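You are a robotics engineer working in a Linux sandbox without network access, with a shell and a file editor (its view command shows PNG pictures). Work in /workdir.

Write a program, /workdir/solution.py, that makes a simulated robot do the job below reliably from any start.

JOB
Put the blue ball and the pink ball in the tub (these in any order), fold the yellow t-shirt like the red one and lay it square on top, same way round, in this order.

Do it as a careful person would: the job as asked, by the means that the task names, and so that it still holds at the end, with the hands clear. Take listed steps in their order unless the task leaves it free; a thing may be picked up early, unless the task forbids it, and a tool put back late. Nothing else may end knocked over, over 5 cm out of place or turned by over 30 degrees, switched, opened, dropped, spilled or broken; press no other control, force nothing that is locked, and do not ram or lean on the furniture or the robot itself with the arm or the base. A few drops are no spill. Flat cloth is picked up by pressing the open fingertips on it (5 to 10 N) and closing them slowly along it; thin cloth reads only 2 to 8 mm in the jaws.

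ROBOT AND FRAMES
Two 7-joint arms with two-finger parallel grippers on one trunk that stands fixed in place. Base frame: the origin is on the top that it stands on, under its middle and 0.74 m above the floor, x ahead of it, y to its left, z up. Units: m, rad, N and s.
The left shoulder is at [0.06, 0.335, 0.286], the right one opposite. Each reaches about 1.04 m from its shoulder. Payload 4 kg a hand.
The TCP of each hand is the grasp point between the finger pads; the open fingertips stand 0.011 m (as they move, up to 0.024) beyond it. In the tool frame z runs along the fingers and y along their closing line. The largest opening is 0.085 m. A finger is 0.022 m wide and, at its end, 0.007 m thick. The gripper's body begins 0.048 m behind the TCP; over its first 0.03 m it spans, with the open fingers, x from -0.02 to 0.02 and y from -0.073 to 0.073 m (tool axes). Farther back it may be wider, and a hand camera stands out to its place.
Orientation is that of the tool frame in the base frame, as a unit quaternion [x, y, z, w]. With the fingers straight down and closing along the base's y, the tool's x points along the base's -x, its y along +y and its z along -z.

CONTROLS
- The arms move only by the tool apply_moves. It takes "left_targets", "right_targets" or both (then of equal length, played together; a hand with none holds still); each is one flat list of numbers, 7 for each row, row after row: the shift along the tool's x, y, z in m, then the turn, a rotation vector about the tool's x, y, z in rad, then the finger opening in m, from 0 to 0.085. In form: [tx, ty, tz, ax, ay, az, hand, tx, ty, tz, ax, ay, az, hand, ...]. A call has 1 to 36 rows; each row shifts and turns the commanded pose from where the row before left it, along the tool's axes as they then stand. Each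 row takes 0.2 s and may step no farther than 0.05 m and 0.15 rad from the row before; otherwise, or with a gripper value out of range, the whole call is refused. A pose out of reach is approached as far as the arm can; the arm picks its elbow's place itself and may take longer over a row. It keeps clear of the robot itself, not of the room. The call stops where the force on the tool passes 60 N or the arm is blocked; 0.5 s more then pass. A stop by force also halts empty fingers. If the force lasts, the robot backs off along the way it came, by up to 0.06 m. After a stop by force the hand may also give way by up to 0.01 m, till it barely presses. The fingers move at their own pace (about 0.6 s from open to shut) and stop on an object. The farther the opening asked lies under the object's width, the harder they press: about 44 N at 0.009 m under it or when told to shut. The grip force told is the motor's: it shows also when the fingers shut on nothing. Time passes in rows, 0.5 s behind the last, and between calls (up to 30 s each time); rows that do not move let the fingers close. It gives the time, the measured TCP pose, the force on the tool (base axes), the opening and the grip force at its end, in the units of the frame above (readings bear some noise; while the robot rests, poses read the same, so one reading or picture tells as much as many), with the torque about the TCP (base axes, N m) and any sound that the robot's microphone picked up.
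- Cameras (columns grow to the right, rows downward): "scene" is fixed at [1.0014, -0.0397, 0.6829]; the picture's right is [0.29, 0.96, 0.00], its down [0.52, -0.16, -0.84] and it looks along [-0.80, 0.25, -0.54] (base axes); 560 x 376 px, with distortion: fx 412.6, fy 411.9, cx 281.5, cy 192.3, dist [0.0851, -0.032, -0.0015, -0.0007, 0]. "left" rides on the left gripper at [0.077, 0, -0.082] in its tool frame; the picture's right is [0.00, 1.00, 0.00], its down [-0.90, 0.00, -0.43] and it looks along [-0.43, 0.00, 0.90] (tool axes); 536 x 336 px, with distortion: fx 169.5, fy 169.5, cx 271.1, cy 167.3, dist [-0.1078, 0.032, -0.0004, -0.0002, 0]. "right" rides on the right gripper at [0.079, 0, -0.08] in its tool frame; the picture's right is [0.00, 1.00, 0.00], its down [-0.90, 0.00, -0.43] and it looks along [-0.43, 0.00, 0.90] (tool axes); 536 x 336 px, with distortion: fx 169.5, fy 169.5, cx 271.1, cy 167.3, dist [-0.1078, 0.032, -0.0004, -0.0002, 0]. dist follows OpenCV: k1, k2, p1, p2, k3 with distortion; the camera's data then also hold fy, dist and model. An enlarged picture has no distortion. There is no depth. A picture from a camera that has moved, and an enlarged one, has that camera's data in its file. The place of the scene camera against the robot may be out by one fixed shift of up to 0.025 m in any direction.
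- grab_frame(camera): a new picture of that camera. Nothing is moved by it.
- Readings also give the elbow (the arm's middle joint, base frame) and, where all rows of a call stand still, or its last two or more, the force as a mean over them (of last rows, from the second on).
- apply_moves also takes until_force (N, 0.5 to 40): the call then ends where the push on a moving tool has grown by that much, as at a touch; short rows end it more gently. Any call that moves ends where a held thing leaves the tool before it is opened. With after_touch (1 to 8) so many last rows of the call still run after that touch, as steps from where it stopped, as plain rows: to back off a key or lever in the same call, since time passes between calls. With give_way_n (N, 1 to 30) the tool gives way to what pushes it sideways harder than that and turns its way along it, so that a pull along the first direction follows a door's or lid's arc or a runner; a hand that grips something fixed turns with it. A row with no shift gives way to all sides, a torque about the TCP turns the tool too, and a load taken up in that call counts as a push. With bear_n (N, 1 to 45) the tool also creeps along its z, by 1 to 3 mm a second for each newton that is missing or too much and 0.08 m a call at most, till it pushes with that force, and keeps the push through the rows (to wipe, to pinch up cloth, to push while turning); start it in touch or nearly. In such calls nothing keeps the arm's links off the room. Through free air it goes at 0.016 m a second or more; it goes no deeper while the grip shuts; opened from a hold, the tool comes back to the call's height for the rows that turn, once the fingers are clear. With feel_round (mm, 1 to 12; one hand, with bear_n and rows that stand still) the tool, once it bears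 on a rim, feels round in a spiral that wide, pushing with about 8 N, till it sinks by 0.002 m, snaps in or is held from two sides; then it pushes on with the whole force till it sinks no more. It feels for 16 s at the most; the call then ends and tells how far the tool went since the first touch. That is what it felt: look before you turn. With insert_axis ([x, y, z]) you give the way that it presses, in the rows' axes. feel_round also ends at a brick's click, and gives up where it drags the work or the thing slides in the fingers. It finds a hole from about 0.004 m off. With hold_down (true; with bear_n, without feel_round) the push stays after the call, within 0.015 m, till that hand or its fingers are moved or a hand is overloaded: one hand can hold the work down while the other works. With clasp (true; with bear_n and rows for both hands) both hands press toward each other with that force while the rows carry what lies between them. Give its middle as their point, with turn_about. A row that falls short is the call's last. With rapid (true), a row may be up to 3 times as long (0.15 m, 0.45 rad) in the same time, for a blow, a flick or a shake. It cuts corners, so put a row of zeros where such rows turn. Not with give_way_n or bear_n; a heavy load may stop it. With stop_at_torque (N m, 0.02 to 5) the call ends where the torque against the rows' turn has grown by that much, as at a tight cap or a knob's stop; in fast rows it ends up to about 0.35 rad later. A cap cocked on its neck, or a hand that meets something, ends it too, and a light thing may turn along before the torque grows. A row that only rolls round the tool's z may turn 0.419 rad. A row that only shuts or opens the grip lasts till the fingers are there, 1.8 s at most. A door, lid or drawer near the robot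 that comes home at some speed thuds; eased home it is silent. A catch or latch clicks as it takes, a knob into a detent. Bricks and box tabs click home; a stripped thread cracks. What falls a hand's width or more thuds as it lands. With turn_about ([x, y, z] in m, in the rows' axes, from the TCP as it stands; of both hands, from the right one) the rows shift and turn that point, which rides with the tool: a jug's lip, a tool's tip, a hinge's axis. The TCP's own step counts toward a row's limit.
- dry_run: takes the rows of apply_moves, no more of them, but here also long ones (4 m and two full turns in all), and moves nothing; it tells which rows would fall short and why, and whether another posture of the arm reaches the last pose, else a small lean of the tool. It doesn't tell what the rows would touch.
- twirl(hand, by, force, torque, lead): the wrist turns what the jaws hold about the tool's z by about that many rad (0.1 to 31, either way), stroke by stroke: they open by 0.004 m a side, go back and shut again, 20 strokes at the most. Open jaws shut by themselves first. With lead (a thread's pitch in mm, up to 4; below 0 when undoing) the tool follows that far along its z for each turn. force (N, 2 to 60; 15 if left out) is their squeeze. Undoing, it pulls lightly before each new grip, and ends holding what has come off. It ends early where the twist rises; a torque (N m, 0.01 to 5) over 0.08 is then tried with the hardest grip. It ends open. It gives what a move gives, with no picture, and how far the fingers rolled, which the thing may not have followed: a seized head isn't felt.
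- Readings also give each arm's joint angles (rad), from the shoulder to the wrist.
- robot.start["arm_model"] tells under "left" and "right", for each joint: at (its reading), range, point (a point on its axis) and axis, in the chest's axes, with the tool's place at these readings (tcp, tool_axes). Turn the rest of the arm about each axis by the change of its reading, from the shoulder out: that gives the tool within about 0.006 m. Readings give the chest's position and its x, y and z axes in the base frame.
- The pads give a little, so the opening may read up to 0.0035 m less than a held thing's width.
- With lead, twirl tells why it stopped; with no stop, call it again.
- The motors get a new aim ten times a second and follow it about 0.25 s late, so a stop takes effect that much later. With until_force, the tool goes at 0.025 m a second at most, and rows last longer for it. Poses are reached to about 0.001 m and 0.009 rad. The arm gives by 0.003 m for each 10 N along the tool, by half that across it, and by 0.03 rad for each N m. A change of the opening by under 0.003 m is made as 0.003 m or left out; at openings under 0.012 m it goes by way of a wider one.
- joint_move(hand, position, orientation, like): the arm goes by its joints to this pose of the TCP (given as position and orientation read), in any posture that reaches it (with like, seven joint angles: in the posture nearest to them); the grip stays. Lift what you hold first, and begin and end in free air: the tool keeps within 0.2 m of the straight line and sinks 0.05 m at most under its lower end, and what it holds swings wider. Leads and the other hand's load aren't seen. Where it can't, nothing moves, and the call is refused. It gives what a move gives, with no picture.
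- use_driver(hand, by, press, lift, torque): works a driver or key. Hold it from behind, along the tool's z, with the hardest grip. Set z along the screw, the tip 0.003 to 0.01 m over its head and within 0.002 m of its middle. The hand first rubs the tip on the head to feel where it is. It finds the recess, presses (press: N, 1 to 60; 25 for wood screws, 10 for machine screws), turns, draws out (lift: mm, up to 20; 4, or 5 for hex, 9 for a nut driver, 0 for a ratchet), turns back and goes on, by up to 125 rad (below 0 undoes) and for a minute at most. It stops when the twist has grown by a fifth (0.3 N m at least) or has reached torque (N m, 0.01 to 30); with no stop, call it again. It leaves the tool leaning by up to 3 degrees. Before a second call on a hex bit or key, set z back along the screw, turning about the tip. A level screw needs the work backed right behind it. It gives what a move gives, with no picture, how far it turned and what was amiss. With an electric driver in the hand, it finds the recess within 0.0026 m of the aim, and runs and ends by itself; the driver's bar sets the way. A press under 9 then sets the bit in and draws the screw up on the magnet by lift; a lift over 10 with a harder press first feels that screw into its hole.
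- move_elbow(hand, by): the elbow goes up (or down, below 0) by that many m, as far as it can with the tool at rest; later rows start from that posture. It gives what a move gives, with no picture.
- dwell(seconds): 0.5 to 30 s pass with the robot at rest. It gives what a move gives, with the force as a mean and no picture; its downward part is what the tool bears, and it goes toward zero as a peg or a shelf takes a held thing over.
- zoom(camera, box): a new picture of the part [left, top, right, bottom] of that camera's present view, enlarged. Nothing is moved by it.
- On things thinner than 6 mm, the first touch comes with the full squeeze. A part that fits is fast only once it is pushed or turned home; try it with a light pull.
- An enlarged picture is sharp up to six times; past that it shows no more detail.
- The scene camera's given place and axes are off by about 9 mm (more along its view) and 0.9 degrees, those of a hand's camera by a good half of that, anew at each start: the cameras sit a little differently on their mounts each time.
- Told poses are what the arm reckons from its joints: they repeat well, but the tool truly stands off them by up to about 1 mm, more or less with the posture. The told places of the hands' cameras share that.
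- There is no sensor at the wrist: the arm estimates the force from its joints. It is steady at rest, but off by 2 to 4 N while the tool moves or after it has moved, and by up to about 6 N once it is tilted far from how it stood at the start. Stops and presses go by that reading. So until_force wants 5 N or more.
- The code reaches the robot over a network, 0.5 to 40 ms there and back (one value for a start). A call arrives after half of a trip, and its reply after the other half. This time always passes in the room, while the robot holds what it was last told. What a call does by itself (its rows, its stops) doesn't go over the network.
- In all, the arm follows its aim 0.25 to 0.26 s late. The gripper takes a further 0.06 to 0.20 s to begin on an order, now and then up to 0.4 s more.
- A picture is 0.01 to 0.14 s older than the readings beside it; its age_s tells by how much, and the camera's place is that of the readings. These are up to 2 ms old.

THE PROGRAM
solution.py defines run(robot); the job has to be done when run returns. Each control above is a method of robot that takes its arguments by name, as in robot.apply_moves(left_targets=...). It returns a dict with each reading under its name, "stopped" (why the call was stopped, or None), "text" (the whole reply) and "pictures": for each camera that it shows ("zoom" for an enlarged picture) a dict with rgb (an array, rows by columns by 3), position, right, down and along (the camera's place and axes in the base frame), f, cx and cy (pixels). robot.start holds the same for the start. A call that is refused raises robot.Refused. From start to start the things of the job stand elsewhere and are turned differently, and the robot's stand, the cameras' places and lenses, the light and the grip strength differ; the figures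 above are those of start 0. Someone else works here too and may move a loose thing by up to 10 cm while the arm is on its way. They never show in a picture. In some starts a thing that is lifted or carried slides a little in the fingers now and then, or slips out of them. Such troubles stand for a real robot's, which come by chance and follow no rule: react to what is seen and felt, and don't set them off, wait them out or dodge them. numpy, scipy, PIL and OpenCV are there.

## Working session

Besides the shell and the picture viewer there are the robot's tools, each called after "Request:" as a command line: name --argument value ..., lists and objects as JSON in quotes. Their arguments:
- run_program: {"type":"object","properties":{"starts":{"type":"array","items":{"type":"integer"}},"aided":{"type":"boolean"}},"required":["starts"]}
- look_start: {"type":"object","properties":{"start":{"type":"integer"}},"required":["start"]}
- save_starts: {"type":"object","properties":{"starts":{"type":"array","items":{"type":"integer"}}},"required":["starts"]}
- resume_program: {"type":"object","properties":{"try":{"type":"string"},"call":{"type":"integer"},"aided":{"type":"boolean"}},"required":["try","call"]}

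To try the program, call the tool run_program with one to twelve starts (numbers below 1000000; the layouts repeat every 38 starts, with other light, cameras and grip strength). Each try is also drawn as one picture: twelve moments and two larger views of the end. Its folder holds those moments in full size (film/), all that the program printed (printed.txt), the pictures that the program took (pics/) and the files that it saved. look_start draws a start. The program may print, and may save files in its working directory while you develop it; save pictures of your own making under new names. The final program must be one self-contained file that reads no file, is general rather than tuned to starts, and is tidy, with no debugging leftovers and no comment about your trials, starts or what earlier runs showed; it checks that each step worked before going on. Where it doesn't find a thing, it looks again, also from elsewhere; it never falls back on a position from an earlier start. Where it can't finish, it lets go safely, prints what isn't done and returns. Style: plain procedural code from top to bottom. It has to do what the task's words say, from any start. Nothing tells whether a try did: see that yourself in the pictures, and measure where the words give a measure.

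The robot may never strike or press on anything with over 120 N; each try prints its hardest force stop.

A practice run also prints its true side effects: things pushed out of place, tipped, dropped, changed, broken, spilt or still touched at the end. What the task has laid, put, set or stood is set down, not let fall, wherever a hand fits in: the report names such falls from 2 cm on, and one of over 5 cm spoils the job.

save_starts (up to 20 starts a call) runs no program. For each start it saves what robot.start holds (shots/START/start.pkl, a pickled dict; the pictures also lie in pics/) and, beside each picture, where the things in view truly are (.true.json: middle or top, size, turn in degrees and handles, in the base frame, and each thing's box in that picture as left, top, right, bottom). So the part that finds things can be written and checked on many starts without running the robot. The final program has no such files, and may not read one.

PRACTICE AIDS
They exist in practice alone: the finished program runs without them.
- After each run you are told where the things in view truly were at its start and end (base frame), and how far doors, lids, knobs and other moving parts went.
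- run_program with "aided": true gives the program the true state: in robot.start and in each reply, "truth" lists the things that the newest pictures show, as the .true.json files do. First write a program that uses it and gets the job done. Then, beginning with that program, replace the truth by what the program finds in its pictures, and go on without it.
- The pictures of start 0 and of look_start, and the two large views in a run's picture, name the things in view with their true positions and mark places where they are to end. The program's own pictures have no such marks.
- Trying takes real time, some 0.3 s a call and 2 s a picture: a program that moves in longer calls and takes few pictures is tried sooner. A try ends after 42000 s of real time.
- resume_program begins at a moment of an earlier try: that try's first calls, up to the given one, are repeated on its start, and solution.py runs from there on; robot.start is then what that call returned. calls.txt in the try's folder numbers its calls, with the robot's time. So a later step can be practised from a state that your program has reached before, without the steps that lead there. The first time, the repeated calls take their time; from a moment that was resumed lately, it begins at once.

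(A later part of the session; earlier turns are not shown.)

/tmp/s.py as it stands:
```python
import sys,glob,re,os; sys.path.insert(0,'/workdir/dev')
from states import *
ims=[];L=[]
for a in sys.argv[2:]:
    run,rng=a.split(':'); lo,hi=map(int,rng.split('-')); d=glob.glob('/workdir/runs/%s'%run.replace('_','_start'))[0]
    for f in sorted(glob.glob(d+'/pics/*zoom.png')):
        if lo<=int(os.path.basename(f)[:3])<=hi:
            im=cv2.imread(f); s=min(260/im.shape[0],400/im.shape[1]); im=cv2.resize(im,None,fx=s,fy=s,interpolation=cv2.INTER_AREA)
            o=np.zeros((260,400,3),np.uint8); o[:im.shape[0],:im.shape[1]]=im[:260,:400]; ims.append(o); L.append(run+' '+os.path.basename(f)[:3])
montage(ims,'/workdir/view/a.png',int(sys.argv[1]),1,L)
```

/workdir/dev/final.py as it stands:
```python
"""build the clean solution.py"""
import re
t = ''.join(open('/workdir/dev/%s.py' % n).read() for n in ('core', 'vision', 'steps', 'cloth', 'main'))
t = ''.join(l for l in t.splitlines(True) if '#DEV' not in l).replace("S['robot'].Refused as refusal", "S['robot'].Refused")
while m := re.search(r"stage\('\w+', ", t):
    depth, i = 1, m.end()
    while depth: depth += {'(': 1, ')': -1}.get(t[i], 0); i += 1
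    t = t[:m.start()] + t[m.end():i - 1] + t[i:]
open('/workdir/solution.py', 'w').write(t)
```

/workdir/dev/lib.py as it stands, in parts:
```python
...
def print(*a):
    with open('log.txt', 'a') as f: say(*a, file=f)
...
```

Request:
run_program --starts '[40,116,154,48,124,162,43,45]' --aided true

```text
start 40: the program ran to its end; ended at 1160 s after 443 calls; force stops 0; side effects: none; picture: runs/060_start40/film.png
truly, at the start (base frame, m): blue ball middle [0.22, 0.53, 0.024], turned -43.0 degrees; tub top [0.24, 0.667, 0.004], turned 100.0 degrees; pink ball middle [0.259, 0.34, 0.024], turned 57.0 degrees; yellow t-shirt middle [0.182, -0.089, 0.029], its own corners (two of the hem, then the upper outer ends) [[0.255, -0.069, 0.002], [0.225, -0.057, 0.001], [0.125, -0.115, 0.001], [0.273, -0.033, 0.002]], the middle of its top edge [0.246, -0.117, 0.036], 23% lying open; tub middle [0.24, 0.667, 0.015], turned 100.0 degrees; folded red t-shirt middle [0.043, 0.52, 0.031], turned 91.0 degrees; folded green t-shirt middle [0.033, 0.517, 0.01], turned 88.0 degrees
truly, at the end (base frame, m): blue ball middle [0.245, 0.678, 0.029], turned 23.0 degrees; tub top [0.241, 0.664, 0.004], turned 99.0 degrees; pink ball middle [0.255, 0.629, 0.028], turned -142.0 degrees; yellow t-shirt middle [0.235, -0.117, 0.019], its own corners (two of the hem, then the upper outer ends) [[0.239, -0.322, 0.006], [0.132, -0.177, 0.011], [0.222, -0.075, 0.001], [0.189, -0.005, 0.021]], the middle of its top edge [0.262, -0.055, 0.005], 30% lying open; folded red t-shirt middle [0.04, 0.533, 0.031], turned 96.0 degrees; folded green t-shirt middle [0.028, 0.526, 0.01], turned 93.0 degrees; tub middle [0.241, 0.664, 0.015], turned 99.0 degrees
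balls True 54; edge 0.316 54; spread True 157; strip False 236; spread True 442; strip True 484; room True 506; bring True 564; page True 592; square True 618; neat False 627; back True 1153; Not done: the yellow t-shirt does not lie neatly folded on the pile

start 116: the program ran to its end; ended at 459 s after 200 calls; force stops 0; side effects: none; picture: runs/060_start116/film.png
truly, at the start (base frame, m): blue ball middle [0.22, 0.53, 0.024], turned -43.0 degrees; tub top [0.24, 0.667, 0.004], turned 100.0 degrees; pink ball middle [0.259, 0.34, 0.024], turned 57.0 degrees; yellow t-shirt middle [0.182, -0.089, 0.029], its own corners (two of the hem, then the upper outer ends) [[0.255, -0.069, 0.002], [0.225, -0.057, 0.001], [0.125, -0.115, 0.001], [0.273, -0.033, 0.002]], the middle of its top edge [0.246, -0.117, 0.036], 23% lying open; tub middle [0.24, 0.667, 0.015], turned 100.0 degrees
truly, at the end (base frame, m): blue ball middle [0.248, 0.675, 0.029], turned 20.0 degrees; tub top [0.242, 0.664, 0.004], turned 101.0 degrees; pink ball middle [0.242, 0.626, 0.028], turned -106.0 degrees; yellow t-shirt middle [0.035, 0.521, 0.054], its own corners (two of the hem, then the upper outer ends) [[-0.054, 0.486, 0.054], [-0.047, 0.528, 0.052], [-0.001, 0.496, 0.051], [0.003, 0.517, 0.057]], the middle of its top edge [-0.072, 0.497, 0.042], 27% lying open; folded red t-shirt middle [0.038, 0.523, 0.031], turned 94.0 degrees; folded green t-shirt middle [0.028, 0.52, 0.01], turned 90.0 degrees; tub middle [0.242, 0.664, 0.015], turned 101.0 degrees
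balls True 51; edge 0.322 51; spread True 162; strip True 242; room True 267; bring True 327; page True 355; neat True 365; back True 452;

start 154: the program ran to its end; ended at 442 s after 202 calls; force stops 0; side effects: none; picture: runs/060_start154/film.png
truly, at the start (base frame, m): blue ball middle [0.22, 0.53, 0.024], turned -43.0 degrees; tub top [0.24, 0.667, 0.004], turned 100.0 degrees; pink ball middle [0.259, 0.34, 0.024], turned 57.0 degrees; yellow t-shirt middle [0.182, -0.089, 0.029], its own corners (two of the hem, then the upper outer ends) [[0.255, -0.069, 0.002], [0.225, -0.057, 0.001], [0.125, -0.115, 0.001], [0.273, -0.033, 0.002]], the middle of its top edge [0.246, -0.117, 0.036], 23% lying open; tub middle [0.24, 0.667, 0.015], turned 100.0 degrees
truly, at the end (base frame, m): blue ball middle [0.239, 0.637, 0.029], turned 26.0 degrees; tub top [0.243, 0.663, 0.004], turned 100.0 degrees; pink ball middle [0.227, 0.698, 0.029], turned 130.0 degrees; yellow t-shirt middle [0.042, 0.528, 0.054], its own corners (two of the hem, then the upper outer ends) [[-0.05, 0.515, 0.054], [-0.058, 0.561, 0.05], [0.006, 0.474, 0.056], [0.021, 0.552, 0.052]], the middle of its top edge [-0.06, 0.503, 0.049], 27% lying open; folded red t-shirt middle [0.038, 0.521, 0.031], turned 94.0 degrees; folded green t-shirt middle [0.028, 0.519, 0.01], turned 90.0 degrees; tub middle [0.243, 0.663, 0.015], turned 100.0 degrees
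balls True 50; edge 0.324 50; spread True 157; strip True 235; room True 254; bring True 312; page True 340; neat True 350; back True 436;

start 48: the program ran to its end; ended at 446 s after 200 calls; force stops 0; side effects: none; picture: runs/060_start48/film.png
truly, at the start (base frame, m): blue ball middle [0.249, 0.528, 0.024], turned 107.0 degrees; tub top [0.23, 0.675, 0.004], turned 95.0 degrees; pink ball middle [0.253, 0.26, 0.024], turned -145.0 degrees; yellow t-shirt middle [0.119, -0.13, 0.029], its own corners (two of the hem, then the upper outer ends) [[0.19, -0.105, 0.002], [0.16, -0.095, 0.001], [0.065, -0.161, 0.001], [0.206, -0.067, 0.002]], the middle of its top edge [0.186, -0.153, 0.036], 23% lying open; tub middle [0.23, 0.675, 0.015], turned 95.0 degrees
truly, at the end (base frame, m): blue ball middle [0.227, 0.689, 0.029], turned 163.0 degrees; tub top [0.232, 0.675, 0.004], turned 95.0 degrees; pink ball middle [0.23, 0.638, 0.028], turned 89.0 degrees; yellow t-shirt middle [0.022, 0.558, 0.058], its own corners (two of the hem, then the upper outer ends) [[-0.068, 0.553, 0.048], [-0.073, 0.581, 0.048], [-0.019, 0.562, 0.073], [0.015, 0.492, 0.044]], the middle of its top edge [-0.059, 0.481, 0.048], 28% lying open; folded red t-shirt middle [0.025, 0.54, 0.031], turned 122.0 degrees; folded green t-shirt middle [0.017, 0.536, 0.01], turned 119.0 degrees; tub middle [0.232, 0.675, 0.015], turned 95.0 degrees
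balls True 50; edge 0.32 50; spread True 140; strip True 225; room True 251; bring True 304; page True 332; neat True 343; back True 434;

start 124: the program ran to its end; ended at 872 s after 337 calls; force stops 0; side effects: none; picture: runs/060_start124/film.png
truly, at the start (base frame, m): blue ball middle [0.248, 0.528, 0.024], turned 107.0 degrees; tub top [0.229, 0.675, 0.004], turned 95.0 degrees; pink ball middle [0.253, 0.26, 0.024], turned -145.0 degrees; yellow t-shirt middle [0.119, -0.13, 0.029], its own corners (two of the hem, then the upper outer ends) [[0.19, -0.104, 0.002], [0.16, -0.095, 0.001], [0.065, -0.161, 0.001], [0.206, -0.067, 0.002]], the middle of its top edge [0.186, -0.153, 0.036], 23% lying open; tub middle [0.229, 0.675, 0.015], turned 95.0 degrees; folded red t-shirt middle [0.021, 0.564, 0.031], turned 124.0 degrees; folded green t-shirt middle [0.016, 0.559, 0.01], turned 122.0 degrees
truly, at the end (base frame, m): blue ball middle [0.225, 0.66, 0.029], turned 169.0 degrees; tub top [0.232, 0.673, 0.004], turned 95.0 degrees; pink ball middle [0.239, 0.713, 0.031], turned -76.0 degrees; yellow t-shirt middle [0.021, 0.562, 0.054], its own corners (two of the hem, then the upper outer ends) [[-0.048, 0.519, 0.052], [-0.075, 0.592, 0.048], [0.003, 0.503, 0.059], [-0.006, 0.565, 0.05]], the middle of its top edge [-0.076, 0.494, 0.043], 31% lying open; folded red t-shirt middle [0.018, 0.549, 0.031], turned 116.0 degrees; tub middle [0.232, 0.673, 0.015], turned 95.0 degrees; folded green t-shirt middle [0.01, 0.544, 0.01], turned 114.0 degrees
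balls True 51; edge 0.32 51; spread True 164; strip False 242; spread True 608; strip True 648; room True 674; bring True 733; page True 766; neat True 777; back True 865;

start 162: the program ran to its end; ended at 761 s after 312 calls; force stops 0; side effects: none; picture: runs/060_start162/film.png
truly, at the start (base frame, m): blue ball middle [0.249, 0.528, 0.024], turned 107.0 degrees; tub top [0.23, 0.675, 0.004], turned 95.0 degrees; pink ball middle [0.253, 0.26, 0.024], turned -145.0 degrees; yellow t-shirt middle [0.119, -0.13, 0.029], its own corners (two of the hem, then the upper outer ends) [[0.19, -0.105, 0.002], [0.16, -0.095, 0.001], [0.065, -0.161, 0.001], [0.206, -0.067, 0.002]], the middle of its top edge [0.186, -0.153, 0.036], 23% lying open; tub middle [0.23, 0.675, 0.015], turned 95.0 degrees
truly, at the end (base frame, m): blue ball middle [0.223, 0.653, 0.029], turned 157.0 degrees; tub top [0.231, 0.674, 0.004], turned 94.0 degrees; pink ball middle [0.24, 0.699, 0.029], turned -72.0 degrees; yellow t-shirt middle [0.026, 0.568, 0.053], its own corners (two of the hem, then the upper outer ends) [[-0.044, 0.482, 0.048], [-0.056, 0.588, 0.049], [-0.011, 0.503, 0.061], [0.016, 0.582, 0.056]], the middle of its top edge [-0.079, 0.51, 0.043], 31% lying open; folded red t-shirt middle [0.019, 0.553, 0.031], turned 111.0 degrees; tub middle [0.231, 0.674, 0.015], turned 94.0 degrees; folded green t-shirt middle [0.011, 0.546, 0.01], turned 108.0 degrees
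balls True 53; edge 0.316 53; spread True 170; strip False 247; spread True 474; strip True 517; room True 542; bring True 598; page True 625; square True 655; neat True 665; back True 754;

start 43: the program ran to its end; ended at 440 s after 186 calls; force stops 0; side effects: none; picture: runs/060_start43/film.png
truly, at the start (base frame, m): blue ball middle [0.294, 0.568, 0.024], turned 117.0 degrees; tub top [0.24, 0.755, 0.004], turned 72.0 degrees; pink ball middle [0.313, 0.384, 0.024], turned 33.0 degrees; yellow t-shirt middle [0.151, -0.091, 0.029], its own corners (two of the hem, then the upper outer ends) [[0.22, -0.059, 0.002], [0.189, -0.053, 0.001], [0.1, -0.125, 0.001], [0.232, -0.02, 0.002]], the middle of its top edge [0.219, -0.108, 0.036], 23% lying open; folded red t-shirt middle [0.106, 0.551, 0.031], turned 99.0 degrees; folded green t-shirt middle [0.094, 0.54, 0.01], turned 96.0 degrees; tub middle [0.24, 0.755, 0.015], turned 72.0 degrees
truly, at the end (base frame, m): blue ball middle [0.228, 0.746, 0.029], turned -176.0 degrees; tub top [0.24, 0.755, 0.004], turned 72.0 degrees; pink ball middle [0.252, 0.789, 0.028], turned 82.0 degrees; yellow t-shirt middle [0.11, 0.553, 0.053], its own corners (two of the hem, then the upper outer ends) [[0.017, 0.509, 0.046], [0.035, 0.617, 0.05], [0.08, 0.523, 0.055], [0.074, 0.517, 0.058]], the middle of its top edge [-0.007, 0.518, 0.043], 32% lying open; folded red t-shirt middle [0.102, 0.543, 0.031], turned 95.0 degrees; folded green t-shirt middle [0.089, 0.537, 0.01], turned 92.0 degrees; tub middle [0.24, 0.755, 0.015], turned 72.0 degrees
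balls True 51; edge 0.37200000000000005 51; spread True 190; strip True 269; room True 290; bring True 332; page True 362; neat True 371; back True 434;

start 45: the program ran to its end; ended at 522 s after 228 calls; force stops 0; side effects: none; picture: runs/060_start45/film.png
truly, at the start (base frame, m): blue ball middle [0.229, 0.247, 0.024], turned -165.0 degrees; tub top [0.286, 0.567, 0.004], turned 95.0 degrees; pink ball middle [0.25, 0.338, 0.024], turned -127.0 degrees; yellow t-shirt middle [0.189, -0.156, 0.029], its own corners (two of the hem, then the upper outer ends) [[0.258, -0.123, 0.002], [0.227, -0.117, 0.001], [0.138, -0.191, 0.001], [0.269, -0.084, 0.002]], the middle of its top edge [0.257, -0.172, 0.036], 23% lying open; tub middle [0.286, 0.567, 0.015], turned 95.0 degrees
truly, at the end (base frame, m): blue ball middle [0.285, 0.526, 0.028], turned -157.0 degrees; tub top [0.288, 0.563, 0.004], turned 95.0 degrees; pink ball middle [0.292, 0.577, 0.029], turned -23.0 degrees; yellow t-shirt middle [0.085, 0.583, 0.055], its own corners (two of the hem, then the upper outer ends) [[-0.009, 0.586, 0.053], [0.004, 0.64, 0.046], [0.046, 0.564, 0.05], [0.051, 0.561, 0.066]], the middle of its top edge [-0.024, 0.585, 0.043], 27% lying open; folded red t-shirt middle [0.078, 0.578, 0.031], turned 82.0 degrees; folded green t-shirt middle [0.072, 0.584, 0.01], turned 78.0 degrees; tub middle [0.288, 0.563, 0.015], turned 95.0 degrees
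balls True 58; edge 0.37400000000000005 58; spread True 162; strip True 246; room True 289; bring True 363; page True 393; neat True 416; back True 512;
```

```bash
cd /workdir && ls && ls dev && python dev/final.py && wc -l solution.py && grep -n "log(\|stage\|pickle\|DEV" solution.py; python -c "import solution; print('ok')"
```

```text
data
dev
dev_bak1
dev_bak2
dev_bak3
dev_bak4
dev_bak5
pics
runs
shots
sol_v1.py
solution.py
start0
view
T.pkl
body.py
cloth.py
collect.py
core.py
devlib.py
ds.py
ed.py
edges.py
endpack.py
fake.py
final.py
gz.py
hems.py
ikm.py
kin.py
last.py
lib.py
looks.py
main.py
mk.sh
montage.py
pack.py
rep.py
seq.py
show.py
showm.py
sm.sh
sp.py
states.py
steps.py
top.py
tri.py
vision.py
zs.py
1242 solution.py
ok
```

```bash
cd /workdir && cat dev/pack.py; cat dev/endpack.py; python dev/pack.py 060 6 x
```

```text
"""top views of the last pile looks in the true frame of the red shirt, and a look from the scene camera"""
import sys,glob,re,os; sys.path.insert(0,'/workdir/dev')
from top import *
def packview(f, c, yaw, z, r=0.0008, R=0.16):
    pic=loadpic(f); a=np.arange(-R,R,r); U,V=np.meshgrid(a,a,indexing='ij'); e1=unit(yaw-90); e2=unit(yaw)
    P=np.dstack([c[0]+U*e1[0]+V*e2[0], c[1]+U*e1[1]+V*e2[1], np.full_like(U,z)])
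    uv=project(pic,P).astype(np.float32); im=cv2.remap(pic['rgb'],uv[...,0],uv[...,1],cv2.INTER_LINEAR)[...,::-1].copy()
    y=(im[...,0]<0.47*im[...,1])&(im[...,1]>0.6*im[...,2])&(im[...,2]>60); y=cv2.morphologyEx(y.astype(np.uint8),cv2.MORPH_OPEN,np.ones((3,3)))>0
    if 0: print('  seen extents along',np.round([U[y].min(),U[y].max()],3),'across',np.round([V[y].min(),V[y].max()],3))
    px=lambda u,v:(int((v+R)/r),int((u+R)/r))
    cv2.rectangle(im,px(-0.1145,-0.0945),px(0.1145,0.0945),(255,0,0),1)
    cv2.rectangle(im,px(-0.1395,-0.1195),px(0.1395,0.1195),(0,0,255),1)
    return im
if __name__=='__main__':
    ims=[]; L=[]
    for d in sorted(sum((glob.glob('/workdir/runs/%s*'%p) for p in sys.argv[1].split(',')),[])):
        t=open(d+'/log.txt').read(); R=re.findall(r'RED (\[.*?\]) ([-\d.]+)\n(?:GREEN.*\n)?SHIRT.*\nPIC (\d+)\n(REL.*\nREL.*)',t)
        zs=sorted(glob.glob(d+'/pics/*zoom.png')); hand=lambda f: json.load(open(f[:-4]+'.json'))['position'][0]<0.8
        for f,c,y,rel in [(zs[int(n)],c,y,rel) for c,y,n,rel in R]:
            print(d[23:],rel.split('\n')[1][4:].replace(', ',',')); ims.append(packview(f,eval(c),float(y),0.058)); L.append(d[14:])
        for f in [f for f in zs if not hand(f)][-1:]*(len(sys.argv)<4):
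            im=cv2.imread(f); s=400/min(im.shape[:2]); im=cv2.resize(im,None,fx=s,fy=s); y,x=(np.array(im.shape[:2])-400)//2; ims.append(im[y:y+400,x:x+400]); L.append('')
    montage([cv2.resize(i,None,fx=0.55,fy=0.55,interpolation=cv2.INTER_AREA) for i in ims],'/workdir/view/a.png',int((sys.argv+[4])[2]),1,L)
"""endpack.py RUN start:x,y,yaw ...: last top view of the packet in the true frame of the red shirt, with its measures"""
import sys,glob,json; sys.path[:0]=['/workdir/dev','/workdir']
from pack import *
import solution as m
ims=[];L=[]
for a in sys.argv[2:]:
    k,v=a.split(':'); x,y,yaw=map(float,v.split(','))
    zs=[f for f in sorted(glob.glob(f'/workdir/runs/{sys.argv[1]}_start{k}/pics/*zoom.png')) if json.load(open(f[:-4]+'.json'))['position'][0]<0.8][-7:]
    f=min(zs[::-1],key=lambda f:np.hypot(*(np.array(json.load(open(f[:-4]+'.json'))['position'][:2])-[x,y])))
    p=m.in_frame(m.find_top(loadpic(f),'yellow',0.055),np.array([x,y]),yaw-90)*1000
    print(k,'along',p[:,0].min().round(),p[:,0].max().round(),'across',p[:,1].min().round(),p[:,1].max().round(),'size',np.ptp(p,axis=0).round())
    ims.append(packview(f,[x,y],yaw,0.058)); L.append(k)
montage([cv2.resize(i,None,fx=0.6,fy=0.6,interpolation=cv2.INTER_AREA) for i in ims],'/workdir/view/a.png',5,1,L)
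116 centre [-3,-1,54] corners [[-94,-29,55],[-83,11,53],[-40,-23,51],[-35,-3,57]] neck [-112,-16,44]
116 centre [-3,-2,54] corners [[-94,-30,54],[-84,11,52],[-41,-24,51],[-35,-4,57]] neck [-112,-18,42]
124 centre [8,10,54] corners [[-73,4,53],[-63,81,47],[-35,-35,60],[-14,26,50]] neck [-109,-5,43]
124 centre [8,10,54] corners [[-72,2,52],[-65,79,48],[-34,-35,59],[-15,25,50]] neck [-109,-8,43]
154 centre [5,7,54] corners [[-88,1,55],[-93,47,51],[-35,-45,57],[-15,32,52]] neck [-100,-10,49]
154 centre [4,7,54] corners [[-88,0,54],[-93,47,50],[-35,-45,56],[-15,32,52]] neck [-99,-11,49]
162 centre [17,11,54] corners [[-82,-43,49],[-53,59,50],[-42,-38,62],[11,26,57]] neck [-99,-5,43]
162 centre [13,11,54] corners [[-83,-43,47],[-57,60,49],[-45,-35,61],[8,28,56]] neck [-104,-2,43]
162 centre [12,11,53] corners [[-84,-44,48],[-57,60,49],[-46,-36,61],[8,28,56]] neck [-107,-5,43]
40 centre [8,8,53] corners [[-55,14,49],[-46,113,3],[-29,-31,63],[-43,20,55]] neck [-120,-12,40]
40 centre [6,9,53] corners [[-54,13,49],[-46,111,2],[-30,-31,62],[-44,20,54]] neck [-120,0,35]
40 centre [126,-667,19] corners [[109,-871,6],[17,-716,11],[117,-624,1],[92,-551,21]] neck [159,-608,5]
43 centre [10,10,53] corners [[-88,-27,46],[-60,79,51],[-23,-18,55],[-30,-23,58]] neck [-110,-15,43]
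43 centre [9,9,53] corners [[-88,-26,46],[-60,80,50],[-24,-18,55],[-30,-23,58]] neck [-111,-15,43]
45 centre [8,6,55] corners [[-86,-3,54],[-80,52,46],[-29,-18,50],[-22,-20,65]] neck [-101,-6,43]
45 centre [6,6,55] corners [[-87,-4,53],[-82,51,46],[-30,-18,50],[-24,-21,66]] neck [-102,-7,43]
48 centre [6,17,59] corners [[-71,59,48],[-62,87,48],[-27,43,74],[-33,-36,43]] neck [-103,-4,47]
48 centre [7,17,58] corners [[-72,60,48],[-61,87,48],[-26,42,73],[-34,-35,44]] neck [-103,-6,48]
```

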